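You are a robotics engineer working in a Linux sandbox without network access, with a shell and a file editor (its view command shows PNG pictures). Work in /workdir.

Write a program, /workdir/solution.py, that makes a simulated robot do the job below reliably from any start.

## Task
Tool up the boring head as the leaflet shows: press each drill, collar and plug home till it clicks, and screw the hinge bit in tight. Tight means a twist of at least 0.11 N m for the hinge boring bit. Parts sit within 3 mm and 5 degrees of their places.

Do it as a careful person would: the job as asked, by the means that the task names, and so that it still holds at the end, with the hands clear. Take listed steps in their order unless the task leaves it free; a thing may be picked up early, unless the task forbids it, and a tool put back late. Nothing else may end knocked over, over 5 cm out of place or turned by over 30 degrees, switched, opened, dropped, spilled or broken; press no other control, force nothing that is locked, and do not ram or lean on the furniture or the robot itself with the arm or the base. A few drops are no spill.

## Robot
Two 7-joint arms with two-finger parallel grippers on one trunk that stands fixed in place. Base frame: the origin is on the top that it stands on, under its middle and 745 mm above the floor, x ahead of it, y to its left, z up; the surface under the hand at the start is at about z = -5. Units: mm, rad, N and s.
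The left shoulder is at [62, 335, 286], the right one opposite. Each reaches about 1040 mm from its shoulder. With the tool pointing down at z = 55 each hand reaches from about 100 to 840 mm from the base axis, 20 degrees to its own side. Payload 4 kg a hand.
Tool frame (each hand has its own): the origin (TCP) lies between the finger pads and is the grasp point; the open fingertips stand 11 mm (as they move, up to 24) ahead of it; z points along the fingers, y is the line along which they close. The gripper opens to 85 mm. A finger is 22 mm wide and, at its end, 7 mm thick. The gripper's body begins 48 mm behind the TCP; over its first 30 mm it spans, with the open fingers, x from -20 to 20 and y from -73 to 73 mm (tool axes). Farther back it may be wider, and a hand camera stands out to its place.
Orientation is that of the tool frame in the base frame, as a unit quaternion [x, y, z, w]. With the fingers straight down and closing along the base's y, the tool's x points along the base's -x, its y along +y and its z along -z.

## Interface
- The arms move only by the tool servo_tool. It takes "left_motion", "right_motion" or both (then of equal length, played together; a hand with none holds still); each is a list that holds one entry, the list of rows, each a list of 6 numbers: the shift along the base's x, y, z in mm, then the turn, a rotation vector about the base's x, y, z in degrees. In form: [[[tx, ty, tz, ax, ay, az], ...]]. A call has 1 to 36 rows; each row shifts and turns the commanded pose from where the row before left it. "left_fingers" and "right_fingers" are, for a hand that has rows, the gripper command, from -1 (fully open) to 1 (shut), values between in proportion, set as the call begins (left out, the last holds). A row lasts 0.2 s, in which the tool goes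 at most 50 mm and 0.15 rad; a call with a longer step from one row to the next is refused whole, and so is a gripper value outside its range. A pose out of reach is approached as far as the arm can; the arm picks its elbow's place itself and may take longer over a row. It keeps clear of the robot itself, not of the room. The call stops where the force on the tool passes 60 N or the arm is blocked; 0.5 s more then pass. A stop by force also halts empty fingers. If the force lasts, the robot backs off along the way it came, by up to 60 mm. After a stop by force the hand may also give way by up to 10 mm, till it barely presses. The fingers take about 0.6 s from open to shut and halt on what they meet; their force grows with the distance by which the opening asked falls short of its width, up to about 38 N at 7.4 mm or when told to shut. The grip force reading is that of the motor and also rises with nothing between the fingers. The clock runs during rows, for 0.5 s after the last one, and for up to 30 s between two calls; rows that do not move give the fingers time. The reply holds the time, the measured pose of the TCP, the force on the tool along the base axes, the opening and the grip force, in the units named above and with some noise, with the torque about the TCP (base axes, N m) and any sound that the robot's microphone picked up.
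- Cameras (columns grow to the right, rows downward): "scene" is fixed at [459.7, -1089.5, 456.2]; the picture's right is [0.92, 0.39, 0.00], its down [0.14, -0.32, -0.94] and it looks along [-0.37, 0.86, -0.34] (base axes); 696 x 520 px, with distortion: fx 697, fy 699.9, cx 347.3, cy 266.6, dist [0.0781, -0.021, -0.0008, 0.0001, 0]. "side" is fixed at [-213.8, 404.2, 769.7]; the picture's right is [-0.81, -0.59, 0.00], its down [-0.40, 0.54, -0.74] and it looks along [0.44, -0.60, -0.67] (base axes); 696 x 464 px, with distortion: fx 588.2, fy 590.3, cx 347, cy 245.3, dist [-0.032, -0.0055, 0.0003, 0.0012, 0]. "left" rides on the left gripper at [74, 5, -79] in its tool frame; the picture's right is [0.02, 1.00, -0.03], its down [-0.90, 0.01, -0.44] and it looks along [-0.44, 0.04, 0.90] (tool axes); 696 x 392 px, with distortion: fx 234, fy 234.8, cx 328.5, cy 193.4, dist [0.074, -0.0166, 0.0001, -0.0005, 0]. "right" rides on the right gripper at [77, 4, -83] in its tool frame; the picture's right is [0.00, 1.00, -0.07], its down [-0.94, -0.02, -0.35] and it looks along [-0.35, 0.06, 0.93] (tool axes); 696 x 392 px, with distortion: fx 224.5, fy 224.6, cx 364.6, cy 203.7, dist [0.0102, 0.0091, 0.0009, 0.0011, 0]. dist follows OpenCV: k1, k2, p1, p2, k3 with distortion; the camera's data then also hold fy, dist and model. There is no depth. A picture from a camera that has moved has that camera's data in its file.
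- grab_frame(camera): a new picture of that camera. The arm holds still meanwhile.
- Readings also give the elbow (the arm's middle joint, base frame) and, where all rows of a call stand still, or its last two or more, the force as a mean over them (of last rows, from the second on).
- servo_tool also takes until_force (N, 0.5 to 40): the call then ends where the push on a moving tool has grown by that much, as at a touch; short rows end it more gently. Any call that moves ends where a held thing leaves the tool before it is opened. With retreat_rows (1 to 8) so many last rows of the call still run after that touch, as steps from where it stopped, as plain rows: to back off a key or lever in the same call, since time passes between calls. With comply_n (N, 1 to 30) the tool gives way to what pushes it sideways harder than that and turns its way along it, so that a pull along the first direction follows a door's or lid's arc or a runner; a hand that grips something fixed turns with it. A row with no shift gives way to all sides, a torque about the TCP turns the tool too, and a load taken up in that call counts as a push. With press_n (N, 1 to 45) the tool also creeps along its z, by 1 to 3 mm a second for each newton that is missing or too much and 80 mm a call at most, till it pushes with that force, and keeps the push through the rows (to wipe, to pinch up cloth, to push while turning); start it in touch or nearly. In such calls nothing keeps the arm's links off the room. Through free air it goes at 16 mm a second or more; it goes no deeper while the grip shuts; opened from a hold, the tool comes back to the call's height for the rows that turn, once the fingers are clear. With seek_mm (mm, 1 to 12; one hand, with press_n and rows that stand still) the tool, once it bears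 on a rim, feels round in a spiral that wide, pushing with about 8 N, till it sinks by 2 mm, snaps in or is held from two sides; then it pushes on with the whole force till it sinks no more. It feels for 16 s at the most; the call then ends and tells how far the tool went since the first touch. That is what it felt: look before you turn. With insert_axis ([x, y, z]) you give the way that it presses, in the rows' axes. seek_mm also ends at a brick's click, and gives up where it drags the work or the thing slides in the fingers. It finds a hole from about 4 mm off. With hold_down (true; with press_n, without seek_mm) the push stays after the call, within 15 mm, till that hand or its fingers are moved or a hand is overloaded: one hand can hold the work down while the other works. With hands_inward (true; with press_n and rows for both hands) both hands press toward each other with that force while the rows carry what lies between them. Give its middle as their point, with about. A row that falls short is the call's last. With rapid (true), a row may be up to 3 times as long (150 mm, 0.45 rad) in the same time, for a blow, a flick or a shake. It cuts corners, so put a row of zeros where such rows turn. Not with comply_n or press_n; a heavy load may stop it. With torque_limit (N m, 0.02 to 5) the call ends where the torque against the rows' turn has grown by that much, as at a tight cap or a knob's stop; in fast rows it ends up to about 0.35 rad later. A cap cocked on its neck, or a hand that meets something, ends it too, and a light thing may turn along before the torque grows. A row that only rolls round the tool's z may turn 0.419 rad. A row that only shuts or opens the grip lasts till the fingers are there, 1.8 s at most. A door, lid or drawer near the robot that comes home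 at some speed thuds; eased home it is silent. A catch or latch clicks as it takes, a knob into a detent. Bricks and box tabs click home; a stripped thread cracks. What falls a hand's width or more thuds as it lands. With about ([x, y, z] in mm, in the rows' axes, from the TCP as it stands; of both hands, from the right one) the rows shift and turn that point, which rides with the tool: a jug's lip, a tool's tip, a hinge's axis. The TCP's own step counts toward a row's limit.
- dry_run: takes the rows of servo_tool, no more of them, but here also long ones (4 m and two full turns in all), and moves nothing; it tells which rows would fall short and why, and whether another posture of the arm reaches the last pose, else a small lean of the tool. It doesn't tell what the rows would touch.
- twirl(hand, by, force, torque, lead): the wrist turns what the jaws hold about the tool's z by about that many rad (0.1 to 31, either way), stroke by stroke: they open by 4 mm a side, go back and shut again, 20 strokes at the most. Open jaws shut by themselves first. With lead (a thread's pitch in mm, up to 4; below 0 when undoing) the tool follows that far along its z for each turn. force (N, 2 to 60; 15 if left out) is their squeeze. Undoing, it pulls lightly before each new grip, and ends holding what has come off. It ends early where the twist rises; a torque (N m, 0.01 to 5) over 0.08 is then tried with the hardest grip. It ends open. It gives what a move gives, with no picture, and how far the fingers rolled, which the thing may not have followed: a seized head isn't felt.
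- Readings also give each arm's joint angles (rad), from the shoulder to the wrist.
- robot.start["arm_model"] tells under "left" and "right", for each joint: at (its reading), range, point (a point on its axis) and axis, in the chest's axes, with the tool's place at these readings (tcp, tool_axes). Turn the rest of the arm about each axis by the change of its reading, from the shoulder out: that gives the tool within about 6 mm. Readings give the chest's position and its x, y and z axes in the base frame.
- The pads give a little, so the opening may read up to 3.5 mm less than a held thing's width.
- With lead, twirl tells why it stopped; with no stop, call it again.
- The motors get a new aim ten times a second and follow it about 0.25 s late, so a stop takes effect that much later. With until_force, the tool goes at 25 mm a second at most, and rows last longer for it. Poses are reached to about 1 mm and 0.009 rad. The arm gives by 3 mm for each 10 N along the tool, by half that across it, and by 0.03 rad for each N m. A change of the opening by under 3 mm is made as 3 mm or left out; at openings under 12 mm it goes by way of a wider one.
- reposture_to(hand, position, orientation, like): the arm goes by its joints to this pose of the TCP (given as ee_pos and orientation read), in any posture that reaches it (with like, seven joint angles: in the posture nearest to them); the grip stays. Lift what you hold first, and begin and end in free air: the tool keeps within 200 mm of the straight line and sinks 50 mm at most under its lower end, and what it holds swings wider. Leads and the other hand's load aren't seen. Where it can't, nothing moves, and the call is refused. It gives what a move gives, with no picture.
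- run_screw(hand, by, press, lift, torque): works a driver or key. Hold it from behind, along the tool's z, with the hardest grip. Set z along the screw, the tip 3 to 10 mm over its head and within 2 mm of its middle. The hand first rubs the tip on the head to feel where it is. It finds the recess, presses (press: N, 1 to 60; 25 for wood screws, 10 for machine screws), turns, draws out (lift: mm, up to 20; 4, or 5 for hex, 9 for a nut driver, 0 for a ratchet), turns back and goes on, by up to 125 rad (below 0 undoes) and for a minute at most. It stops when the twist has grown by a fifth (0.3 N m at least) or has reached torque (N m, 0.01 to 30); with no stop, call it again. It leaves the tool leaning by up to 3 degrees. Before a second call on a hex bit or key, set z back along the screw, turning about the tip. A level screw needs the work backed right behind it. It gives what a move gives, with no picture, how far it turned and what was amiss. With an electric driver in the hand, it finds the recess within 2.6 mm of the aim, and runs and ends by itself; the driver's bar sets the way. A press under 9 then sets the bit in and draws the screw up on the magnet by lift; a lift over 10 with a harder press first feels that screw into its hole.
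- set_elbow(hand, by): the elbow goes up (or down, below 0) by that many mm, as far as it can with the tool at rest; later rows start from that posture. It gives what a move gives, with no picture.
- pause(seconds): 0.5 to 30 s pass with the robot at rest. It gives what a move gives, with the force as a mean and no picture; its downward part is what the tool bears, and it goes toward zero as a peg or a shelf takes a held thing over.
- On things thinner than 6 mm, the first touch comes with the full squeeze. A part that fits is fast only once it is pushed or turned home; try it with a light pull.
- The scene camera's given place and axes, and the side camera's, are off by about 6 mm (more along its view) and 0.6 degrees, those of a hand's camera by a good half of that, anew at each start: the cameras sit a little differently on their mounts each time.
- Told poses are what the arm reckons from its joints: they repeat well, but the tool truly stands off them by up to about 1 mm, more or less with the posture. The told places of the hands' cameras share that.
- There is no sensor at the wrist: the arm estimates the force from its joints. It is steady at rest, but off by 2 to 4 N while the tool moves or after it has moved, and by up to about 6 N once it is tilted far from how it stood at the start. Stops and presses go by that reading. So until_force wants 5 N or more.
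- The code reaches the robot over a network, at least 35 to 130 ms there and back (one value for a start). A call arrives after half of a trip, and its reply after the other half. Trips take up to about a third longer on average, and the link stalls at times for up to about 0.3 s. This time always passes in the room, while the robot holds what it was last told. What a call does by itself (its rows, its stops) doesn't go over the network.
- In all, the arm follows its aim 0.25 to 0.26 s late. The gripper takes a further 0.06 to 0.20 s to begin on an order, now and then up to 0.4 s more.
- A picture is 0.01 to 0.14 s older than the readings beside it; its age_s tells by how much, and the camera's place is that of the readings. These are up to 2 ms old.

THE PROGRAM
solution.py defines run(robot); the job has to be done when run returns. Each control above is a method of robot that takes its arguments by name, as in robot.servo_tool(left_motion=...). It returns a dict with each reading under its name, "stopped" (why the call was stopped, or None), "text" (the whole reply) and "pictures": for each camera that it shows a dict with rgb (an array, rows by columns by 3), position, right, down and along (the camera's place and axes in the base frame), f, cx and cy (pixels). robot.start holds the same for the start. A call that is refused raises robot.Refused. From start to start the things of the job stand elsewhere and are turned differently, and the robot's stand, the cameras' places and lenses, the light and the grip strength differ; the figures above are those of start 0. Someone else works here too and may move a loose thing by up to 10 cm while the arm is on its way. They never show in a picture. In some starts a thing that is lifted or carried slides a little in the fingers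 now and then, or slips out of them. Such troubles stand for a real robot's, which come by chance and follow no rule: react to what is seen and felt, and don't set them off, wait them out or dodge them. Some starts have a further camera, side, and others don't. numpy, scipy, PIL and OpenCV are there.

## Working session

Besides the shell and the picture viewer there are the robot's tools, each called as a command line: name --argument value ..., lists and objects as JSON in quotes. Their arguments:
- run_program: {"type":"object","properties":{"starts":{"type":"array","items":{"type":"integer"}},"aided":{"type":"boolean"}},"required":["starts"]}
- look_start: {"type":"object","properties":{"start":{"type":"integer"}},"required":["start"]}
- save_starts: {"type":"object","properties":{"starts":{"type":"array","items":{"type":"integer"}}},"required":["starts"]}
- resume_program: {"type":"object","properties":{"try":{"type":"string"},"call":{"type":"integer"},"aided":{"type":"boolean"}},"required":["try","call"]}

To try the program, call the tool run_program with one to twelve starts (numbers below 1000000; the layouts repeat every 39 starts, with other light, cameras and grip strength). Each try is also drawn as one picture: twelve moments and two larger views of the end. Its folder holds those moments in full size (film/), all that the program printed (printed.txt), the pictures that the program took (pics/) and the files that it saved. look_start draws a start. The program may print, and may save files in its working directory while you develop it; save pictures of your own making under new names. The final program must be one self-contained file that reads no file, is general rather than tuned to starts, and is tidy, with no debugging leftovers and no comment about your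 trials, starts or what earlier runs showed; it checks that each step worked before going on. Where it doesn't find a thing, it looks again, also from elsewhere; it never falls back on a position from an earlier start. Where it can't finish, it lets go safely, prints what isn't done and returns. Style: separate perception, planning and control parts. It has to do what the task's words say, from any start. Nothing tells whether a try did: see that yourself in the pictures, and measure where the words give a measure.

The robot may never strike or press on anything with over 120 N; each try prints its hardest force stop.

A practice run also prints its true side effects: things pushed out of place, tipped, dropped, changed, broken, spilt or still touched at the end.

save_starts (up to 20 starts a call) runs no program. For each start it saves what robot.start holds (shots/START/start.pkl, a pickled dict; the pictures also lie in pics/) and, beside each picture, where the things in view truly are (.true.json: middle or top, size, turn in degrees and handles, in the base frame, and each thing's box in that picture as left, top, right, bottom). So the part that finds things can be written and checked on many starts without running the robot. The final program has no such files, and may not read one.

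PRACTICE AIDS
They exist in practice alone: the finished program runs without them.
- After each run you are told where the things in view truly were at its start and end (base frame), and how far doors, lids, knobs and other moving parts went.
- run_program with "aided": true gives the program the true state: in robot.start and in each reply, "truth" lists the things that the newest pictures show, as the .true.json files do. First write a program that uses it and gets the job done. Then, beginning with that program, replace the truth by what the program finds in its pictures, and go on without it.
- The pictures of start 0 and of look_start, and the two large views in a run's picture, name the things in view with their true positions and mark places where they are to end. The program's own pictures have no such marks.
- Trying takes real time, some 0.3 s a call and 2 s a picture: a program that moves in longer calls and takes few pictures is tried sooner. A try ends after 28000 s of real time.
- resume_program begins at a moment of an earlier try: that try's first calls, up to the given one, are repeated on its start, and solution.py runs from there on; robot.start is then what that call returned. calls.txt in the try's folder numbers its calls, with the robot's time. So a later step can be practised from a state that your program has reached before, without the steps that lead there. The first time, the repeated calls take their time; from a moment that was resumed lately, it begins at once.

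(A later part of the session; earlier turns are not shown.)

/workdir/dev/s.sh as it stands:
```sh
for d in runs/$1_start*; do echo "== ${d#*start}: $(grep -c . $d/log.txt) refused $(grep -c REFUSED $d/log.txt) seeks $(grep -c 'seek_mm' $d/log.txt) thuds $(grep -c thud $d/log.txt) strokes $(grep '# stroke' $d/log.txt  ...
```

run_program --starts '[159,176,177,202,206,207,209,210,213,214,217,218]'

```text
start 159: the program ran to its end; ended at 1237 s after 709 calls; force stops 0; side effects: none; picture: runs/031_start159/film.png
truly, at the start (base frame, mm): thin black drill middle [459.0, -470.0, 43.0], turned -60.0 degrees; thin orange drill middle [104.0, 136.0, 43.0], turned -60.0 degrees; thin black drill middle [486.0, -516.0, 43.0], turned -60.0 degrees; thin orange drill middle [184.0, 122.0, 43.0], turned -60.0 degrees; thin black drill middle [157.0, 45.0, 43.0], turned -60.0 degrees; thick black drill middle [157.0, 167.0, 43.0], turned -60.0 degrees; thick orange drill middle [486.0, -393.0, 43.0], turned -60.0 degrees; countersink collar middle [499.0, -441.0, 32.0], turned 100.0 degrees; countersink collar middle [457.0, -416.0, 32.0], turned 104.0 degrees; blanking plug middle [127.0, 2.0, 7.0], turned 128.0 degrees; blanking plug middle [605.0, -407.0, 7.0], turned 10.0 degrees; hinge boring bit middle [216.0, 233.0, 10.0], turned -32.0 degrees; boring head leaflet middle [502.0, 59.0, 137.0], turned -47.0 degrees
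truly, at the end (base frame, mm): thin black drill middle [306.0, -157.0, 107.0], turned -104.0 degrees; thin orange drill middle [321.0, -184.0, 107.0], turned -135.0 degrees; thin black drill middle [337.0, -210.0, 107.0], turned -45.0 degrees; thin orange drill middle [290.0, -130.0, 107.0], turned -60.0 degrees; thin black drill middle [274.0, -104.0, 107.0], turned -75.0 degrees; thick black drill middle [243.0, -50.0, 107.0], turned -59.0 degrees; thick orange drill middle [352.0, -237.0, 107.0], turned 0.0 degrees; countersink collar middle [352.0, -237.0, 117.0], turned 99.0 degrees; countersink collar middle [243.0, -50.0, 117.0], turned 133.0 degrees; blanking plug middle [259.0, -77.0, 88.0], turned -56.0 degrees; blanking plug middle [368.0, -263.0, 88.0], turned -59.0 degrees; hinge boring bit middle [393.0, -307.0, 101.0], turned 168.0 degrees

start 176: the program ran to its end; ended at 1211 s after 621 calls; force stops 0; side effects: none; picture: runs/031_start176/film.png
truly, at the start (base frame, mm): thin black drill middle [162.0, -541.0, 39.0], turned -91.0 degrees; thin orange drill middle [177.0, 57.0, 39.0], turned -91.0 degrees; thin black drill middle [239.0, 158.0, 39.0], turned -91.0 degrees; thin orange drill middle [223.0, -492.0, 39.0], turned -91.0 degrees; thin black drill middle [179.0, 160.0, 39.0], turned -91.0 degrees; thick black drill middle [237.0, 107.0, 39.0], turned -91.0 degrees; thick orange drill middle [161.0, -593.0, 39.0], turned -91.0 degrees; countersink collar middle [201.0, -609.0, 27.0], turned -179.0 degrees; countersink collar middle [200.0, -529.0, 27.0], turned -81.0 degrees; blanking plug middle [158.0, 213.0, 4.0], turned -52.0 degrees; blanking plug middle [167.0, -424.0, 3.0], turned -38.0 degrees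; hinge boring bit middle [323.0, -176.0, 7.0], turned -9.0 degrees; boring head leaflet middle [511.0, -134.0, 122.0], turned -88.0 degrees
truly, at the end (base frame, mm): thin black drill middle [195.0, -195.0, 100.0], turned 103.0 degrees; thin orange drill middle [196.0, -165.0, 100.0], turned -166.0 degrees; thin black drill middle [194.0, -254.0, 100.0], turned -166.0 degrees; thin orange drill middle [195.0, -224.0, 100.0], turned -17.0 degrees; thin black drill middle [197.0, -135.0, 100.0], turned -76.0 degrees; thick black drill middle [198.0, -75.0, 100.0], turned -151.0 degrees; thick orange drill middle [193.0, -284.0, 100.0], turned 14.0 degrees; countersink collar middle [193.0, -284.0, 110.0], turned -126.0 degrees; countersink collar middle [198.0, -75.0, 110.0], turned -48.0 degrees; blanking plug middle [198.0, -105.0, 82.0], turned 134.0 degrees; blanking plug middle [193.0, -314.0, 82.0], turned -76.0 degrees; hinge boring bit middle [191.0, -362.0, 95.0], turned -47.0 degrees

start 177: the program ran to its end; ended at 1166 s after 606 calls; force stops 0; side effects: none; picture: runs/031_start177/film.png
truly, at the start (base frame, mm): thin black drill middle [9.0, 167.0, 37.0], turned -59.0 degrees; thin orange drill middle [393.0, -484.0, 37.0], turned -59.0 degrees; thin black drill middle [61.0, 198.0, 37.0], turned -59.0 degrees; thin orange drill middle [392.0, -362.0, 37.0], turned -59.0 degrees; thin black drill middle [62.0, 76.0, 37.0], turned -59.0 degrees; thick black drill middle [88.0, 153.0, 37.0], turned -59.0 degrees; thick orange drill middle [366.0, -438.0, 37.0], turned -59.0 degrees; countersink collar middle [428.0, -453.0, 25.0], turned 16.0 degrees; countersink collar middle [400.0, -411.0, 25.0], turned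 -139.0 degrees; blanking plug middle [107.0, -141.0, 0.0], turned 28.0 degrees; blanking plug middle [228.0, -320.0, 1.0], turned -9.0 degrees; hinge boring bit middle [-19.0, 205.0, 14.0], turned 144.0 degrees; boring head leaflet middle [457.0, -61.0, 130.0], turned -64.0 degrees
truly, at the end (base frame, mm): thin black drill middle [211.0, -126.0, 100.0], turned -74.0 degrees; thin orange drill middle [227.0, -152.0, 100.0], turned -45.0 degrees; thin black drill middle [242.0, -178.0, 100.0], turned -74.0 degrees; thin orange drill middle [195.0, -99.0, 100.0], turned -30.0 degrees; thin black drill middle [180.0, -73.0, 100.0], turned -59.0 degrees; thick black drill middle [149.0, -20.0, 100.0], turned -59.0 degrees; thick orange drill middle [258.0, -205.0, 100.0], turned -89.0 degrees; countersink collar middle [258.0, -205.0, 110.0], turned 17.0 degrees; countersink collar middle [149.0, -20.0, 110.0], turned -108.0 degrees; blanking plug middle [164.0, -46.0, 81.0], turned 151.0 degrees; blanking plug middle [273.0, -231.0, 81.0], turned -127.0 degrees; hinge boring bit middle [299.0, -274.0, 94.0], turned -15.0 degrees

start 202: the program ran to its end; ended at 2795 s after 1652 calls; force stops 0; side effects: none; picture: runs/031_start202/film.png
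truly, at the start (base frame, mm): thin black drill middle [321.0, -561.0, 40.0], turned -82.0 degrees; thin orange drill middle [235.0, 32.0, 40.0], turned -82.0 degrees; thin black drill middle [372.0, -502.0, 40.0], turned -82.0 degrees; thin orange drill middle [328.0, -612.0, 40.0], turned -82.0 degrees; thin black drill middle [221.0, 133.0, 40.0], turned -82.0 degrees; thick black drill middle [287.0, 91.0, 40.0], turned -82.0 degrees; thick orange drill middle [280.0, 141.0, 40.0], turned -82.0 degrees; countersink collar middle [360.0, -546.0, 29.0], turned -73.0 degrees; countersink collar middle [379.0, -599.0, 29.0], turned 97.0 degrees; blanking plug middle [404.0, -226.0, 5.0], turned 85.0 degrees; blanking plug middle [233.0, -387.0, 5.0], turned -79.0 degrees; hinge boring bit middle [262.0, 225.0, 9.0], turned -154.0 degrees; boring head leaflet middle [553.0, -181.0, 139.0], turned -81.0 degrees
truly, at the end (base frame, mm): thin black drill middle [304.0, -273.0, 101.0], turned -51.0 degrees; thin orange drill middle [300.0, -243.0, 101.0], turned -51.0 degrees; thin black drill middle [296.0, -214.0, 101.0], turned -112.0 degrees; thin orange drill middle [291.0, -185.0, 101.0], turned -52.0 degrees; thin black drill middle [287.0, -155.0, 101.0], turned -110.0 degrees; thick black drill middle [279.0, -96.0, 101.0], turned -73.0 degrees; thick orange drill middle [308.0, -302.0, 101.0], turned -76.0 degrees; countersink collar middle [279.0, -96.0, 111.0], turned -58.0 degrees; countersink collar middle [308.0, -302.0, 111.0], turned 90.0 degrees; blanking plug middle [283.0, -126.0, 83.0], turned -68.0 degrees; blanking plug middle [313.0, -331.0, 83.0], turned 19.0 degrees; hinge boring bit middle [319.0, -379.0, 96.0], turned 127.0 degrees

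start 206: the program ran to its end; ended at 957 s after 529 calls; force stops 0; side effects: none; picture: runs/031_start206/film.png
truly, at the start (base frame, mm): thin black drill middle [168.0, 136.0, 37.0], turned -58.0 degrees; thin orange drill middle [490.0, -492.0, 37.0], turned -58.0 degrees; thin black drill middle [514.0, -414.0, 37.0], turned -58.0 degrees; thin orange drill middle [196.0, 91.0, 37.0], turned -58.0 degrees; thin black drill middle [518.0, -536.0, 37.0], turned -58.0 degrees; thick black drill middle [116.0, 103.0, 37.0], turned -58.0 degrees; thick orange drill middle [172.0, 14.0, 37.0], turned -58.0 degrees; countersink collar middle [548.0, -483.0, 26.0], turned -52.0 degrees; countersink collar middle [458.0, -431.0, 26.0], turned -118.0 degrees; blanking plug middle [185.0, -186.0, 1.0], turned -19.0 degrees; blanking plug middle [246.0, -214.0, 1.0], turned 164.0 degrees; hinge boring bit middle [279.0, 138.0, 5.0], turned 26.0 degrees; boring head leaflet middle [557.0, 42.0, 123.0], turned -53.0 degrees
truly, at the end (base frame, mm): thin black drill middle [294.0, -131.0, 101.0], turned -73.0 degrees; thin orange drill middle [343.0, -209.0, 101.0], turned -43.0 degrees; thin black drill middle [327.0, -183.0, 101.0], turned -43.0 degrees; thin orange drill middle [310.0, -157.0, 101.0], turned -73.0 degrees; thin black drill middle [360.0, -235.0, 101.0], turned -43.0 degrees; thick black drill middle [261.0, -79.0, 101.0], turned -58.0 degrees; thick orange drill middle [376.0, -261.0, 101.0], turned -73.0 degrees; countersink collar middle [376.0, -261.0, 111.0], turned -52.0 degrees; countersink collar middle [261.0, -79.0, 111.0], turned -89.0 degrees; blanking plug middle [277.0, -105.0, 82.0], turned -28.0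 degrees; blanking plug middle [392.0, -288.0, 82.0], turned -17.0 degrees; hinge boring bit middle [419.0, -330.0, 96.0], turned -22.0 degrees

start 207: the program ran to its end; ended at 972 s after 550 calls; force stops 0; side effects: none; picture: runs/031_start207/film.png
truly, at the start (base frame, mm): thin black drill middle [284.0, 222.0, 36.0], turned -83.0 degrees; thin orange drill middle [364.0, -423.0, 36.0], turned -83.0 degrees; thin black drill middle [224.0, 215.0, 36.0], turned -83.0 degrees; thin orange drill middle [317.0, -534.0, 36.0], turned -83.0 degrees; thin black drill middle [237.0, 111.0, 36.0], turned -83.0 degrees; thick black drill middle [310.0, -482.0, 36.0], turned -83.0 degrees; thick orange drill middle [291.0, 170.0, 36.0], turned -83.0 degrees; countersink collar middle [330.0, -438.0, 25.0], turned -75.0 degrees; countersink collar middle [358.0, -497.0, 25.0], turned -71.0 degrees; blanking plug middle [177.0, 88.0, 1.0], turned -16.0 degrees; blanking plug middle [202.0, -162.0, 1.0], turned 67.0 degrees; hinge boring bit middle [299.0, 302.0, 4.0], turned -83.0 degrees; boring head leaflet middle [516.0, -154.0, 130.0], turned -85.0 degrees
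truly, at the end (base frame, mm): thin black drill middle [300.0, -194.0, 100.0], turned -83.0 degrees; thin orange drill middle [289.0, -104.0, 100.0], turned -53.0 degrees; thin black drill middle [293.0, -134.0, 100.0], turned -128.0 degrees; thin orange drill middle [296.0, -164.0, 100.0], turned -143.0 degrees; thin black drill middle [285.0, -73.0, 100.0], turned -98.0 degrees; thick black drill middle [278.0, -13.0, 99.0], turned -68.0 degrees; thick orange drill middle [304.0, -225.0, 99.0], turned -98.0 degrees; countersink collar middle [278.0, -13.0, 109.0], turned -44.0 degrees; countersink collar middle [304.0, -225.0, 109.0], turned -71.0 degrees; blanking plug middle [308.0, -255.0, 80.0], turned -83.0 degrees; blanking plug middle [281.0, -43.0, 80.0], turned -98.0 degrees; hinge boring bit middle [314.0, -304.0, 94.0], turned -66.0 degrees

start 209: the program ran to its end; ended at 1005 s after 560 calls; force stops 0; side effects: none; picture: runs/031_start209/film.png
truly, at the start (base frame, mm): thin black drill middle [220.0, -575.0, 43.0], turned -95.0 degrees; thin orange drill middle [286.0, 126.0, 43.0], turned -95.0 degrees; thin black drill middle [350.0, 120.0, 43.0], turned -95.0 degrees; thin orange drill middle [276.0, 17.0, 43.0], turned -95.0 degrees; thin black drill middle [345.0, 66.0, 43.0], turned -95.0 degrees; thick black drill middle [289.0, -527.0, 43.0], turned -95.0 degrees; thick orange drill middle [215.0, -630.0, 43.0], turned -95.0 degrees; countersink collar middle [232.0, -512.0, 31.0], turned 136.0 degrees; countersink collar middle [273.0, -574.0, 31.0], turned -159.0 degrees; blanking plug middle [238.0, -19.0, 6.0], turned -47.0 degrees; blanking plug middle [185.0, -186.0, 6.0], turned -123.0 degrees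; hinge boring bit middle [422.0, -217.0, 9.0], turned 10.0 degrees; boring head leaflet middle [587.0, -365.0, 130.0], turned -89.0 degrees
truly, at the end (base frame, mm): thin black drill middle [280.0, -230.0, 109.0], turned -96.0 degrees; thin orange drill middle [277.0, -262.0, 109.0], turned -125.0 degrees; thin black drill middle [274.0, -294.0, 109.0], turned -111.0 degrees; thin orange drill middle [283.0, -199.0, 109.0], turned -80.0 degrees; thin black drill middle [286.0, -167.0, 109.0], turned -111.0 degrees; thick black drill middle [292.0, -103.0, 109.0], turned -65.0 degrees; thick orange drill middle [271.0, -326.0, 109.0], turned -5.0 degrees; countersink collar middle [292.0, -103.0, 120.0], turned 136.0 degrees; countersink collar middle [271.0, -326.0, 120.0], turned -173.0 degrees; blanking plug middle [268.0, -358.0, 89.0], turned 132.0 degrees; blanking plug middle [289.0, -135.0, 89.0], turned -125.0 degrees; hinge boring bit middle [263.0, -409.0, 103.0], turned -121.0 degrees

start 210: the program ran to its end; ended at 1041 s after 600 calls; force stops 0; side effects: none; picture: runs/031_start210/film.png
truly, at the start (base frame, mm): thin black drill middle [274.0, 72.0, 37.0], turned -88.0 degrees; thin orange drill middle [299.0, -525.0, 37.0], turned -88.0 degrees; thin black drill middle [358.0, -469.0, 37.0], turned -88.0 degrees; thin orange drill middle [333.0, 127.0, 37.0], turned -88.0 degrees; thin black drill middle [330.0, 180.0, 37.0], turned -88.0 degrees; thick black drill middle [269.0, 177.0, 37.0], turned -88.0 degrees; thick orange drill middle [302.0, -577.0, 37.0], turned -88.0 degrees; countersink collar middle [358.0, -533.0, 25.0], turned -153.0 degrees; countersink collar middle [339.0, -583.0,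 25.0], turned 102.0 degrees; blanking plug middle [257.0, 14.0, 1.0], turned -162.0 degrees; blanking plug middle [395.0, -337.0, 1.0], turned 4.0 degrees; hinge boring bit middle [235.0, -151.0, 4.0], turned 82.0 degrees
truly, at the end (base frame, mm): thin black drill middle [307.0, -115.0, 100.0], turned -87.0 degrees; thin orange drill middle [311.0, -206.0, 100.0], turned -73.0 degrees; thin black drill middle [310.0, -176.0, 100.0], turned -72.0 degrees; thin orange drill middle [309.0, -145.0, 100.0], turned -58.0 degrees; thin black drill middle [313.0, -237.0, 100.0], turned -88.0 degrees; thick black drill middle [305.0, -53.0, 100.0], turned -52.0 degrees; thick orange drill middle [314.0, -268.0, 100.0], turned -42.0 degrees; countersink collar middle [305.0, -53.0, 110.0], turned -123.0 degrees; countersink collar middle [314.0, -268.0, 110.0], turned 86.0 degrees; blanking plug middle [306.0, -84.0, 81.0], turned 137.0 degrees; blanking plug middle [315.0, -298.0, 81.0], turned -102.0 degrees; hinge boring bit middle [317.0, -348.0, 95.0], turned -175.0 degrees

start 213: the program ran to its end; ended at 2778 s after 1709 calls; force stops 0; side effects: none; picture: runs/031_start213/film.png
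truly, at the start (base frame, mm): thin black drill middle [263.0, 115.0, 41.0], turned -94.0 degrees; thin orange drill middle [208.0, -638.0, 41.0], turned -94.0 degrees; thin black drill middle [320.0, 58.0, 41.0], turned -94.0 degrees; thin orange drill middle [255.0, 10.0, 41.0], turned -94.0 degrees; thin black drill middle [324.0, 111.0, 41.0], turned -94.0 degrees; thick black drill middle [277.0, -538.0, 41.0], turned -94.0 degrees; thick orange drill middle [212.0, -586.0, 41.0], turned -94.0 degrees; countersink collar middle [255.0, -584.0, 30.0], turned -106.0 degrees; countersink collar middle [264.0, -643.0, 30.0], turned -97.0 degrees; blanking plug middle [155.0, -92.0, 5.0], turned 9.0 degrees; blanking plug middle [144.0, -492.0, 5.0], turned 76.0 degrees; hinge boring bit middle [181.0, -86.0, 9.0], turned -151.0 degrees; boring head leaflet middle [508.0, -232.0, 131.0], turned -84.0 degrees
truly, at the end (base frame, mm): thin black drill middle [263.0, -241.0, 105.0], turned 11.0 degrees; thin orange drill middle [260.0, -271.0, 105.0], turned -36.0 degrees; thin black drill middle [267.0, -179.0, 105.0], turned -109.0 degrees; thin orange drill middle [265.0, -210.0, 105.0], turned -123.0 degrees; thin black drill middle [258.0, -302.0, 105.0], turned 12.0 degrees; thick black drill middle [271.0, -118.0, 105.0], turned -64.0 degrees; thick orange drill middle [256.0, -332.0, 104.0], turned -109.0 degrees; countersink collar middle [271.0, -118.0, 114.0], turned -73.0 degrees; countersink collar middle [256.0, -332.0, 114.0], turned -97.0 degrees; blanking plug middle [269.0, -149.0, 85.0], turned 87.0 degrees; blanking plug middle [254.0, -363.0, 85.0], turned -79.0 degrees; hinge boring bit middle [250.0, -412.0, 99.0], turned 74.0 degrees

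start 214: the program ran to its end; ended at 1016 s after 559 calls; force stops 0; side effects: none; picture: runs/031_start214/film.png
truly, at the start (base frame, mm): thin black drill middle [181.0, 142.0, 40.0], turned -76.0 degrees; thin orange drill middle [256.0, 104.0, 40.0], turned -76.0 degrees; thin black drill middle [401.0, -473.0, 40.0], turned -76.0 degrees; thin orange drill middle [243.0, 158.0, 40.0], turned -76.0 degrees; thin black drill middle [366.0, -595.0, 40.0], turned -76.0 degrees; thick black drill middle [207.0, 36.0, 40.0], turned -76.0 degrees; thick orange drill middle [352.0, -542.0, 40.0], turned -76.0 degrees; countersink collar middle [406.0, -551.0, 28.0], turned -77.0 degrees; countersink collar middle [351.0, -466.0, 28.0], turned -160.0 degrees; blanking plug middle [180.0, -235.0, 2.0], turned 149.0 degrees; blanking plug middle [408.0, -318.0, 2.0], turned -160.0 degrees; hinge boring bit middle [392.0, -64.0, 5.0], turned -150.0 degrees; boring head leaflet middle [601.0, -145.0, 128.0], turned -68.0 degrees
truly, at the end (base frame, mm): thin black drill middle [278.0, -135.0, 106.0], turned -91.0 degrees; thin orange drill middle [286.0, -166.0, 106.0], turned -76.0 degrees; thin black drill middle [293.0, -196.0, 106.0], turned -122.0 degrees; thin orange drill middle [301.0, -227.0, 106.0], turned -76.0 degrees; thin black drill middle [309.0, -258.0, 106.0], turned -73.0 degrees; thick black drill middle [262.0, -73.0, 106.0], turned -76.0 degrees; thick orange drill middle [317.0, -289.0, 106.0], turned -61.0 degrees; countersink collar middle [317.0, -289.0, 116.0], turned -82.0 degrees; countersink collar middle [262.0, -73.0, 116.0], turned -130.0 degrees; blanking plug middle [270.0, -104.0, 86.0], turned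 -62.0 degrees; blanking plug middle [325.0, -320.0, 86.0], turned -75.0 degrees; hinge boring bit middle [337.0, -371.0, 100.0], turned 30.0 degrees

start 217: the program ran to its end; ended at 1027 s after 568 calls; force stops 0; side effects: none; picture: runs/031_start217/film.png
truly, at the start (base frame, mm): thin black drill middle [275.0, -615.0, 44.0], turned -88.0 degrees; thin orange drill middle [249.0, 34.0, 44.0], turned -88.0 degrees; thin black drill middle [272.0, -562.0, 44.0], turned -88.0 degrees; thin orange drill middle [307.0, 143.0, 44.0], turned -88.0 degrees; thin black drill middle [245.0, 141.0, 44.0], turned -88.0 degrees; thick black drill middle [333.0, -506.0, 44.0], turned -88.0 degrees; thick orange drill middle [309.0, 90.0, 44.0], turned -88.0 degrees; countersink collar middle [282.0, -511.0, 32.0], turned -58.0 degrees; countersink collar middle [328.0, -587.0, 32.0], turned 167.0 degrees; blanking plug middle [223.0, -214.0, 7.0], turned -175.0 degrees; blanking plug middle [215.0, -573.0, 7.0], turned 11.0 degrees; hinge boring bit middle [361.0, -103.0, 10.0], turned -18.0 degrees; boring head leaflet middle [590.0, -92.0, 140.0], turned -80.0 degrees
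truly, at the end (base frame, mm): thin black drill middle [287.0, -275.0, 108.0], turned -77.0 degrees; thin orange drill middle [284.0, -182.0, 108.0], turned -103.0 degrees; thin black drill middle [285.0, -213.0, 108.0], turned -73.0 degrees; thin orange drill middle [286.0, -244.0, 108.0], turned -58.0 degrees; thin black drill middle [283.0, -151.0, 108.0], turned -88.0 degrees; thick black drill middle [280.0, -89.0, 108.0], turned -88.0 degrees; thick orange drill middle [289.0, -306.0, 108.0], turned -88.0 degrees; countersink collar middle [280.0, -89.0, 118.0], turned -29.0 degrees; countersink collar middle [289.0, -306.0, 118.0], turned 168.0 degrees; blanking plug middle [281.0, -120.0, 89.0], turned -134.0 degrees; blanking plug middle [290.0, -337.0, 89.0], turned 163.0 degrees; hinge boring bit middle [292.0, -388.0, 102.0], turned 35.0 degrees

start 218: the program ran to its end; ended at 943 s after 521 calls; force stops 0; side effects: none; picture: runs/031_start218/film.png
truly, at the start (base frame, mm): thin black drill middle [304.0, -578.0, 40.0], turned -81.0 degrees; thin orange drill middle [186.0, 168.0, 40.0], turned -81.0 degrees; thin black drill middle [255.0, 125.0, 40.0], turned -81.0 degrees; thin orange drill middle [348.0, -465.0, 40.0], turned -81.0 degrees; thin black drill middle [203.0, 64.0, 40.0], turned -81.0 degrees; thick black drill middle [295.0, -526.0, 40.0], turned -81.0 degrees; thick orange drill middle [247.0, 177.0, 40.0], turned -81.0 degrees; countersink collar middle [281.0, -494.0, 28.0], turned -152.0 degrees; countersink collar middle [366.0, -509.0, 28.0], turned -97.0 degrees; blanking plug middle [306.0, 243.0, 4.0], turned -4.0 degrees; blanking plug middle [415.0, -500.0, 4.0], turned 104.0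 degrees; hinge boring bit middle [100.0, 188.0, 7.0], turned 130.0 degrees; boring head leaflet middle [552.0, -260.0, 136.0], turned -82.0 degrees
truly, at the end (base frame, mm): thin black drill middle [276.0, -239.0, 103.0], turned -66.0 degrees; thin orange drill middle [262.0, -148.0, 103.0], turned -66.0 degrees; thin black drill middle [267.0, -179.0, 103.0], turned -81.0 degrees; thin orange drill middle [271.0, -209.0, 103.0], turned -66.0 degrees; thin black drill middle [257.0, -118.0, 103.0], turned -96.0 degrees; thick black drill middle [248.0, -58.0, 103.0], turned -81.0 degrees; thick orange drill middle [281.0, -269.0, 103.0], turned -81.0 degrees; countersink collar middle [248.0, -58.0, 113.0], turned -137.0 degrees; countersink collar middle [281.0, -269.0, 113.0], turned -82.0 degrees; blanking plug middle [252.0, -88.0, 84.0], turned 114.0 degrees; blanking plug middle [286.0, -300.0, 84.0], turned -66.0 degrees; hinge boring bit middle [293.0, -349.0, 97.0], turned -30.0 degrees
```

```bash
cd /workdir && sh dev/s.sh 031 110 14
```

```text
== 159: 851 refused 0 seeks 0 thuds 1 strokes 3.14 0.34 25.1 touch 6.95 
1 the thin black drill slipped in the fingers
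1 the right arm stopped on its way: stopped (right hand): the held thing left the tool; the commanded pose is
== 176: 743 refused 0 seeks 2 thuds 0 strokes 1.72 0.48 22.1 touch 5.78 
== 177: 732 refused 0 seeks 0 thuds 0 strokes 0.06 0.8 25.6 touch 6.81 
2 the hinge bit is not where it was
== 202: 1935 refused 0 seeks 9 thuds 0 strokes 2.43 0.8 18.1 touch 5.39 
1 the left arm fell short of [ 287. -155.   81.]
1 the left arm stopped on its way: stopped (left hand): the held thing left the tool; the commanded pose is n
2 the left arm fell short of [ 291. -184.   82.]
1 the left arm fell short of [ 291. -183.   82.]
2 the left arm fell short of [ 291. -184.   82.]
1 the thin orange drill is not where it was
1 the left arm fell short of [ 299. -241.   85.]
1 the left arm fell short of [ 300. -243.   88.]
1 the left arm fell short of [ 299. -242.   88.]
2 the left arm fell short of [ 300. -243.   91.]
1 the left arm fell short of [ 300. -241.   91.]
1 the left arm fell short of [ 299. -242.   91.]
1 the left arm fell short of [ 300. -243.   91.]
1 the left arm fell short of [ 295. -250.   90.]
== 206: 648 refused 0 seeks 1 thuds 1 strokes 2.78 0.7 18.5 touch 5.16 
1 the right arm stopped on its way: stopped (right hand): the held thing left the tool; the commanded pose is
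== 207: 663 refused 0 seeks 1 thuds 0 strokes 0.79 0.78 25.9 touch 6.08 
== 209: 677 refused 0 seeks 1 thuds 0 strokes 0.24 1.6 19.1 touch 5.35 
1 the plug is not where it was
== 210: 722 refused 1 seeks 0 thuds 0 strokes 0.24 0.74 19.1 touch 5.36 
1 the hinge bit is not where it was
== 213: 2032 refused 0 seeks 6 thuds 0 strokes 0.26 0.4 18.6 touch 5.36 
1 the left arm fell short of [ 264. -210.   88.]
1 the left arm fell short of [ 264. -209.   88.]
2 the left arm fell short of [ 264. -210.   85.]
1 the left arm fell short of [ 264. -210.   88.]
2 the left arm fell short of [ 264. -210.   85.]
1 the left arm fell short of [ 262. -241.   85.]
1 the left arm fell short of [ 260. -271.   88.]
1 the left arm fell short of [ 260. -270.   91.]
1 the left arm fell short of [ 260. -271.   88.]
1 the left arm fell short of [ 260. -270.   91.]
2 the left arm fell short of [ 260. -271.   88.]
1 the left arm fell short of [ 260. -271.   91.]
1 the left arm fell short of [ 260. -271.  113.]
1 the left arm stopped on its way: stopped (left hand): the held thing left the tool; the commanded pose is n
== 214: 677 refused 0 seeks 1 thuds 0 strokes 1.24 0.74 24.3 touch 7.16 
1 the thin black drill slipped in the fingers
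== 217: 695 refused 0 seeks 3 thuds 0 strokes 1.49 1.32 20.3 touch 6.00 
1 the plug slipped in the fingers
1 the hinge bit did not go in
== 218: 631 refused 1 seeks 0 thuds 0 strokes 2.83 0.7 21.7 touch 5.78 
```

```bash
cd /workdir && cat src/g_control.py
```

```text
# ======================================================================================
# Control
# ======================================================================================

class Refusal(Setback):
    """The robot refused a call, and nothing moved."""


class Rig:
    """The robot and its latest readings."""

    def __init__(self, robot):
        self.robot = robot
        self.reading = robot.start
        self.clicks = 0
        self.arms = {hand: Arm(self, hand) for hand in ("left", "right")}

    def call(self, control, **arguments):
        try:
            reply = getattr(self.robot, control)(**arguments)
        except self.robot.Refused as refusal:
            raise Refusal(f"{control} was refused: {refusal}") from None
        if "time_s" in reply:
            self.reading = reply
        heard = str(reply.get("heard"))
        self.clicks += heard.count("snap") + heard.count("click") - heard.count("pop")
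        return reply

    @property
    def clicked(self):
        """Whether more parts have clicked home than have popped out since the count was last cleared."""
        return self.clicks > 0

    def other(self, arm):
        return next(a for a in self.arms.values() if a is not arm)


class Arm:
    """One arm with its gripper and camera. `aim` is the pose that it was last told to take,
    `hold` how it holds a part, if it has one."""
    HARDEST_PRESS = 50.0
    TIGHT, PROOF = 0.28, 0.05

    def __init__(self, rig, hand):
        self.rig, self.hand = rig, hand
        self.model = ArmModel(rig.reading, hand)
        self.aim, self.hold = self.pose, None
        self.camera = Camera()
        self.refused = []

    def read(self, name):
        return np.array(self.rig.reading[f"{self.hand}_{name}"], float)

    @property
    def pose(self):
        return Pose(self.read("ee_pos"), Rotation.from_quat(self.read("orientation")).as_matrix())

    @property
    def joints(self):
        return self.read("joint angles")

    @property
    def opening(self):
        return float(self.read("opening"))

    @property
    def loaded(self):
        """Whether the part is still between the fingers at all."""
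        return bool(self.hold) and self.opening > 2

    @property
    def holding(self):
        """Whether the fingers stand as wide as the held part is."""
        if not self.hold or self.hold.kind == "skew":
            return bool(self.hold) and self.opening > 6
        return -5.0 < self.opening - self.hold.width < 2.5

    def height_over(self, pose):
        return float(self.pose.p[2] - pose.p[2])

    def look(self):
        picture = self.rig.call("grab_frame", camera=self.hand)["pictures"][self.hand]
        return View(picture, self.camera, self.pose, self.opening)

    def _rows(self, rows, **options):
        motion = {f"{self.hand}_motion": [np.asarray(rows, float).tolist()]}
        return self.rig.call("servo_tool", **motion, **options)["stopped"]

    def rest(self, rows=1, **options):
        return self._rows(np.zeros((rows, 6)), **options)

    def set_opening(self, opening):
        if abs(opening - self.opening) > 1.5:
            self.rest(**{f"{self.hand}_fingers": float(np.clip(1 - opening / 42.5, -1, 1))})

    def grip(self, hold):
        """Shuts the fingers; tells whether they have the part."""
        self.set_opening(0)
        self.hold = hold
        return self.holding

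    def let_go(self, opening):
        """Opens in two steps, so that the pads come off the part gently."""
        if self.hold:
            self.set_opening(self.opening + 5)
        self.set_opening(max(opening, self.opening))
        self.hold = None

    def glide(self, goal, speed=120.0, **options):
        """Moves the aim along a straight line; tells why the arm stopped early, or None."""
        shift, spin = goal.p - self.aim.p, rotvec_of(goal.R @ self.aim.R.T)
        count = int(np.clip(max(norm(shift) / (0.2 * speed), norm(spin) / 0.12), 0, 34)) + 1
        row = np.concatenate([shift, np.degrees(spin)]) / count
        stopped = self._rows([row] * count + [np.zeros(6)], **options)
        if stopped and "row's line" in stopped:
            self.aim = self.aim.shifted((self.pose.p - self.aim.p) @ unit(shift) * unit(shift))
        else:
            self.aim = self.pose if stopped else goal
        if not stopped and norm(self.pose.p - goal.p) > 7 + 0.4 * norm(self.read("force")):
            self.aim = self.pose
            raise Setback(f"the {self.hand} arm fell short of {goal.p.round()}")
        return stopped

    def lower_to(self, height, over, speed, force):
        """Goes straight down to a height over a pose; tells whether it met something before."""
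        return bool(self.glide(self.aim.shifted((over.p[2] + height - self.aim.p[2]) * UP), speed, until_force=force))

    def unload(self, level):
        """Goes straight down toward a level until it touches something, lets go there and comes back."""
        start = self.aim
        self.lower_to(level + 20, BASE, 25, 6)
        self.let_go(self.opening + 12)
        self.glide(start)

    def travel(self, path, goal=None):
        """Follows postures; the last one is brought exactly to `goal`, if that is given."""
        for q in path:
            hops = np.linspace(self.joints, q, int(np.abs(q - self.joints)[:6].max() / 0.8) + 2)[1:]
            for k, hop in enumerate(hops):
                exact = goal is not None and q is path[-1] and k == len(hops) - 1
                pose = goal if exact else self.model.pose(hop)
                try:
                    reply = self.rig.call("reposture_to", hand=self.hand, position=pose.p.tolist(),
                                          orientation=Rotation.from_matrix(pose.R).as_quat().tolist(), like=hop.tolist())
                except Refusal:
                    self.refused += [(self.joints + hop) / 2, hop]
                    raise
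                self.aim = self.pose if reply["stopped"] else pose
                if reply["stopped"]:
                    raise Setback(f"the {self.hand} arm stopped on its way: {reply['stopped']}")

    def feed(self, seated, depth):
        """Lowers the held part by `depth` into or onto its counterpart, feeling for the way if it
        lands on the rim. Tells whether it went in."""
        def entered():
            return self.holding and (self.rig.clicked or self.height_over(seated) < max(depth - 5, 1.5))

        for spiral in (3, 6, 0):
            if not entered():
                self.lower_to(max(depth - 8, 0), seated, 10, 6)
            if spiral and self.holding and not entered():
                self.rest(3, press_n=9, seek_mm=spiral, insert_axis=[0, 0, -1])
                self.aim = self.pose
        return entered()

    def press_home(self, seated):
        """Pushes straight down, harder and harder, until the part clicks. Tells whether it clicked
        or at least bore the push."""
        self.lower_to(1.5, seated, 25, 12)
        for _ in range(24):
            force = self.read("force")[2]
            if self.rig.clicked or norm(self.read("force")) > self.HARDEST_PRESS or self.height_over(seated) < -6:
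                break
            self.glide(self.aim.shifted(-(3.0 if force < 36 else 1.5) * UP), speed=10)
        self.glide(Pose(np.append(self.aim.p[:2], self.pose.p[2]), self.aim.R))
        return self.rig.clicked or force > self.HARDEST_PRESS / 3

    def circle(self, about, angle, step, **options):
        """Turns the hand round an upright axis, by about `step` a row; tells how far it got."""
        calls, turned = int(abs(angle) / (30 * step)) + 1, 0.0
        count = int(abs(angle) / calls / step) + 1
        rows = [[0, 0, 0, 0, 0, np.degrees(angle) / calls / count]] * count + [[0] * 6]
        for _ in range(calls):
            stopped = self._rows(rows, about=((about - self.aim.p) * [1, 1, 0]).tolist(), **options)
            goal, turned = self.aim.turned(turn(angle / calls * UP), about), turned + angle / calls
            self.aim = self.pose if stopped else goal
            if stopped:
                return turned + rotvec_of(self.aim.R @ goal.R.T)[2]
        return turned

    def stroke(self, about, sweep, opening):
        """Turns the held part clockwise until it resists, by `sweep` at the most, lets go and turns
        back. Gives the angle and the twist that the part bore just before the fingers came off it."""
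        angle = self.circle(about, self.PROOF - sweep, 0.055, torque_limit=0.35)
        angle += self.circle(about, -self.PROOF, 0.03)
        loaded = self.read("wrist_torque")[2]
        self.let_go(opening)
        twist = loaded - self.read("wrist_torque")[2]
        self.circle(about, -angle, 0.14)
        return -angle, twist
```

```bash
cd /workdir && cat src/i_fit.py
```

```text
class Fitter:
    """Carries out one of the leaflet's steps, a move at a time, and checks each. It remembers where
    the part was last seen, at which places a close look missed it, and which tool poses it has aimed
    for in this attempt, has failed with, or has shoved from."""
    ATTEMPTS, DEAD_ENDS = 24, 6
    THREAD_START, THREAD_LEAD, LEAST_WINDING = 5.7, 1.15 / (2 * np.pi), 12.0

    def __init__(self, bench, name, socket):
        self.bench, self.rig, self.name = bench, bench.rig, name
        self.seat = seat_for(name, bench.shapes[name], bench.head, socket)
        self.last_seen, self.doubted = None, []
        self.aimed, self.shunned, self.shoved = [], [], []
        self.wound, self.dead_ends = 0.0, 0

    def fit(self):
        """Brings a part to the seat, taking up the work again after setbacks. A part that is left
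        standing in the seat is by turns sent home there and taken out again."""
        self.rig.clicks = 0
        in_seat = False
        for _ in range(self.ATTEMPTS):
            part, self.aimed = self.choose(), []
            in_seat = not in_seat and self.is_in_seat(part)
            try:
                if self.advance(part, in_seat):
                    self.bench.fitted.append(self.seat.part)
                    return
            except Setback as setback:
                print(setback)
                self.shunned += self.aimed[-1:]
            for arm in self.rig.arms.values():
                self.empty_hand(arm)
            if self.dead_ends == self.DEAD_ENDS:
                break
        raise Setback(f"the {self.name} could not be fitted")

    def advance(self, part, in_seat):
        """Does the next thing that a part needs. Tells whether it is then home."""
        try:
            moves = self.bench.route(part, self.seat, self.shunned)
        except Setback as setback:
            print(setback)
            self.dead_ends += 1
            self.shunned = []
            self.shove(part)
            return False
        return self.finish(part, moves[-1]) if in_seat else self.carry(part, moves[0])

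    def is_in_seat(self, part):
        return part.upright and norm((part.p - self.seat.part.p)[:2]) < 4

    def standing(self):
        """The part as it would stand in the seat after what has been done to it so far."""
        if self.seat.kind == "thread":
            height = max(self.THREAD_START - self.THREAD_LEAD * self.wound, 0)
        else:
            height = 0.0 if self.rig.clicked else 2.0
        return replace(self.seat.part, p=self.seat.part.at(height))

    def choose(self):
        """The loose part to go on with; one that has got lost is looked for first."""
        bench, name, standing = self.bench, self.name, self.standing()
        if name in bench.missing():
            if self.last_seen is not None and norm((self.last_seen - standing.p)[:2]) < 30 and bench.confirm(standing, []):
                bench.loose.append(standing)
            elif self.last_seen is not None or not bench.loose_named(name):
                with bench.keeping_clear_of(standing):
                    bench.search(name, self.last_seen)
        self.last_seen = None
        if not bench.loose_named(name):
            raise Setback(f"the {name} was not found")
        part = min(bench.loose_named(name), key=lambda part: norm(part.p - standing.p) - 1000 * part.upright)
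        if self.is_in_seat(part):
            part.p, part.axis = standing.p, UP
        return part

    def forget(self, part):
        self.bench.loose.remove(part)
        self.last_seen = part.centre

    def shove(self, part):
        """Pushes a part that no hand can grip toward the open, with the shut fingertips."""
        self.forget(part)
        hand, reach, shift = self.bench.planner(part, self.shoved).shove(part)
        dbg('SHOVE', hand, shift, reach.pose.R[:, 2])
        self.shoved.append(reach.pose)
        arm = self.rig.arms[hand]
        arm.set_opening(0)
        with self.bench.keeping_clear_of(part):
            self.bench.go(arm, reach.hover, reach.posture)
        if not arm.glide(reach.pose, speed=25, until_force=7) or norm(arm.pose.p - reach.pose.p) < 3:
            arm.glide(arm.aim.shifted(shift), speed=20, until_force=10)
        arm.glide(arm.aim.shifted(reach.hover.p - reach.pose.p))

    def carry(self, part, move):
        """Makes the next move on a part's route. Tells whether the part is then home."""
        dbg('MOVE', part.name, move.hand, move.station.kind, move.hold.kind, move.hold.part.axis, round(move.cost, 1))
        arm, station = self.rig.arms[move.hand], move.station
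        self.grasp(arm, part, move.hold, move.take)
        self.lift(arm, move.take)
        if station.kind == "thread":
            self.start_thread(arm, move.put)
            return self.screw(arm, move.put)
        self.put(arm, station, move.put)
        if station.kind == "seat" and self.rig.clicked and self.bench.confirm(station.part, [arm.look()]):
            return True
        self.bench.loose.append(replace(station.part))
        return False

    def finish(self, part, move):
        """Grips a part anew where it stands in the seat, and sends it home. Tells whether it then is."""
        dbg('FINISH', part.name)
        arm, reach = self.rig.arms[move.hand], move.put
        self.grasp(arm, part, move.hold, replace(reach, pose=reach.pose.shifted(part.p - self.seat.part.p)))
        if self.seat.kind == "thread":
            arm.lower_to(-3, reach.pose, 8, 6)
            return self.screw(arm, reach)
        arm.press_home(reach.pose)
        arm.let_go(reach.opening)
        arm.glide(reach.hover)
        return self.rig.clicked or self.push_home()

    def approach(self, arm, reach):
        self.aimed.append(reach.pose)
        self.bench.go(arm, reach.hover, reach.posture)

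    def sight(self, arm, part, reach):
        """Closes in on a part, and gives the pose for gripping it where the hand's camera finds it.
        A part that was missed from close by, and then found at the same place again, is taken on trust."""
        trusted = any(norm(part.centre - place) < 4 for place in self.doubted)
        views = []
        for pose in (reach.hover, reach.pose.shifted(25 * reach.way)):
            arm.glide(pose)
            views.append(arm.look())
            found = self.bench.find_again(views, part)
            if found and norm(found.centre - part.centre) < 4 and angle_between(found.axis, part.axis) < 0.2:
                continue
            if not trusted:
                self.doubted.append(part.centre)
                self.forget(part)
                self.bench.loose += [found] if found else []
                arm.glide(reach.hover)
                raise Setback(f"the {part.name} is not where it was")
            found = part
        return reach.pose.turned(swing(part.axis, found.axis), part.centre).shifted(found.centre - part.centre)

    def grasp(self, arm, part, hold, reach):
        arm.set_opening(min(arm.opening, reach.opening))
        self.approach(arm, reach)
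        arm.set_opening(reach.opening)
        pose = reach.pose if self.is_in_seat(part) else self.sight(arm, part, reach)
        self.forget(part)
        arm.glide(pose.shifted(22 * reach.way))
        touched = arm.glide(pose, speed=25, until_force=8)
        blocked = touched and norm(arm.pose.p - pose.p) > 2.5
        if touched:
            arm.glide(arm.aim.shifted((0.7 + fingertip_reach(hold.width) - fingertip_reach(reach.opening)) * reach.way))
        if blocked or not arm.grip(hold):
            if arm.opening < 2:
                self.bench.empty_grips.append(part.centre)
            self.back_off(arm, reach, "could not be gripped")

    def lift(self, arm, reach):
        if arm.glide(arm.aim.shifted(22 * reach.way), speed=25, until_force=40) and arm.holding:
            self.back_off(arm, reach, "is stuck")
        arm.glide(reach.hover)
        self.check_hold(arm)

    def back_off(self, arm, reach, trouble):
        arm.let_go(reach.opening)
        arm.glide(reach.hover)
        raise Setback(f"the {self.name} {trouble}")

    def check_hold(self, arm):
        if not arm.holding:
            raise Setback(f"the {self.name} slipped in the fingers")

    def bring(self, arm, station, reach):
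        """Carries the held part to just above a station. Gives how deep it is to go in."""
        self.approach(arm, reach)
        self.check_hold(arm)
        self.last_seen = station.part.centre
        depth = station.depth - (reach.pose.world(arm.hold.part.p) - station.part.p)[2]
        arm.lower_to(depth + 8, reach.pose, 25, 8)
        return depth

    def put(self, arm, station, reach):
        """Leaves the held part at a station, pressed in if that is a seat, and draws the hand back."""
        seated, depth = reach.pose, self.bring(arm, station, reach)
        if station.kind == "flat":
            arm.lower_to(-8, seated, 6, 5)
        elif not arm.feed(seated, depth) or station.kind == "seat" and not arm.press_home(seated):
            self.withdraw(arm, reach)
        elif station.kind == "hole":
            arm.lower_to(0.5, seated, 15, 6)
        dbg('PUT', self.rig.clicked, arm.pose.p - seated.p)
        arm.let_go(reach.opening)
        arm.glide(arm.aim.shifted(reach.hover.p - seated.p))

    def withdraw(self, arm, reach):
        """Lifts a part that did not go in. If a collar is gone, the fingers may have the drill instead."""
        if self.name == "collar" and not arm.holding:
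            arm.let_go(reach.opening)
        arm.glide(reach.hover, speed=40)
        raise Setback(f"the {self.name} did not go in")

    def start_thread(self, arm, reach):
        """Sets the held hinge bit onto the start of the thread."""
        self.bring(arm, self.seat, reach)
        arm.lower_to(0, reach.pose, 8, 6)
        self.wound = 0.0
        dbg('touch', arm.height_over(reach.pose))
        if not arm.holding or abs(arm.height_over(reach.pose) - self.THREAD_START) > 2.3 + len(self.shunned) / 2:
            self.withdraw(arm, reach)

    def screw(self, arm, reach):
        """Winds the hinge bit in, stroke by stroke. Tells whether it came to bear well over the twist
        asked for; if it does so early, it has only jammed."""
        hold, start, before = arm.hold, arm.aim, self.wound
        stalls = 0
        for _ in range(int(45 / reach.sweep) + 4):
            if not arm.holding:
                break
            angle, twist = arm.stroke(self.seat.part.p, reach.sweep, reach.opening)
            self.wound += angle
            stalls = stalls + 1 if twist > arm.TIGHT else 0
            dbg('stroke', round(angle, 2), round(twist, 2), round(self.wound, 1))
            if stalls >= (1 if self.wound > self.LEAST_WINDING else 3):
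                break
            arm.glide(start.shifted(-min(self.THREAD_LEAD * (self.wound - before), self.THREAD_START) * UP))
            arm.grip(hold)
        arm.let_go(reach.opening)
        arm.glide(reach.hover)
        return stalls > 0 and self.wound > self.LEAST_WINDING

    def push_home(self):
        """Presses on the part in the seat with the fingertips. Tells whether it clicked."""
        part, planner = self.seat.part, self.bench.planner(None)
        options = [(push.cost + reach.cost, arm, push, reach) for push in pushes_for(part) for arm in self.rig.arms.values()
                   for reach in [planner.reach(arm.hand, push, part, 0.0, 1.0)] if reach]
        if not options:
            return False
        _, arm, push, reach = min(options, key=lambda option: option[0])
        with self.bench.keeping_clear_of(part):
            self.approach(arm, reach)
        arm.set_opening(reach.opening)
        if not arm.lower_to(8, reach.pose, 25, 6):
            arm.set_opening(push.width)
            arm.press_home(reach.pose)
            dbg('PUSH', part.name, True, self.rig.clicked, arm.height_over(reach.pose))
            arm.glide(arm.aim.shifted(UP))
            arm.set_opening(reach.opening)
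        arm.glide(reach.hover)
        return self.rig.clicked

    def empty_hand(self, arm):
        """Sets down what a hand still holds after a setback, so that it can be gripped anew."""
        tried = []
        for _ in range(4):
            with tolerated():
                if arm.loaded:
                    self.set_down(arm, tried)
        with tolerated():
            if arm.loaded:
                self.go_over_free_spot(arm)
        if arm.hold:
            self.last_seen = arm.pose.p
        if arm.loaded:
            arm.unload(self.bench.head.bench_z)
        arm.hold = None

    def set_down(self, arm, tried):
        """Puts the held part, as it now sits in the fingers, at a station that has not been tried."""
        held = find_in_hand(arm.look(), arm.hold.part) or arm.hold.part
        arm.hold = replace(arm.hold, part=held, width=round(arm.opening + 1))
        holes, flats, beds = self.bench.stations(held.carried_by(arm.pose))
        planner = self.bench.planner(None)
        for station in ([] if tried else holes) + flats + beds:
            reach = all(norm(station.part.p - place) > 5 for place in tried) and planner.put(arm.hand, arm.hold, station, 1.0)
            if reach:
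                tried.append(station.part.p)
                self.put(arm, station, reach)
                self.bench.loose.append(station.part)
                return

    def go_over_free_spot(self, arm):
        _, flats, _ = self.bench.stations(arm.hold.part.carried_by(arm.pose))
        space = self.bench.space(arm, ahead=True)
        for station, yaw in product(flats[::-1], np.arange(8) * np.pi / 4):
            line = [Pose(station.part.at(station.part.shape.foot + height), pointing_down(yaw)) for height in (130, 75, 20)]
            posture, _ = space.posture_for(line, arm.joints)
            if posture is not None and space.hand_room(line[:1])[0] > 10:
                self.bench.go(arm, line[0], posture)
                return


def run(robot):
    bench = Bench(Rig(robot))
    steps = list(STEPS)
    try:
        bench.survey()
        while steps:
            Fitter(bench, *steps[0]).fit()
            steps.pop(0)
    except Setback as setback:
        print(f"Stopped: {setback}. Not done: " + ", ".join(f"{name} at socket {socket + 1}" for name, socket in steps))
    for arm in bench.rig.arms.values() if bench.head else ():
        with tolerated():
            bench.park(arm)
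```

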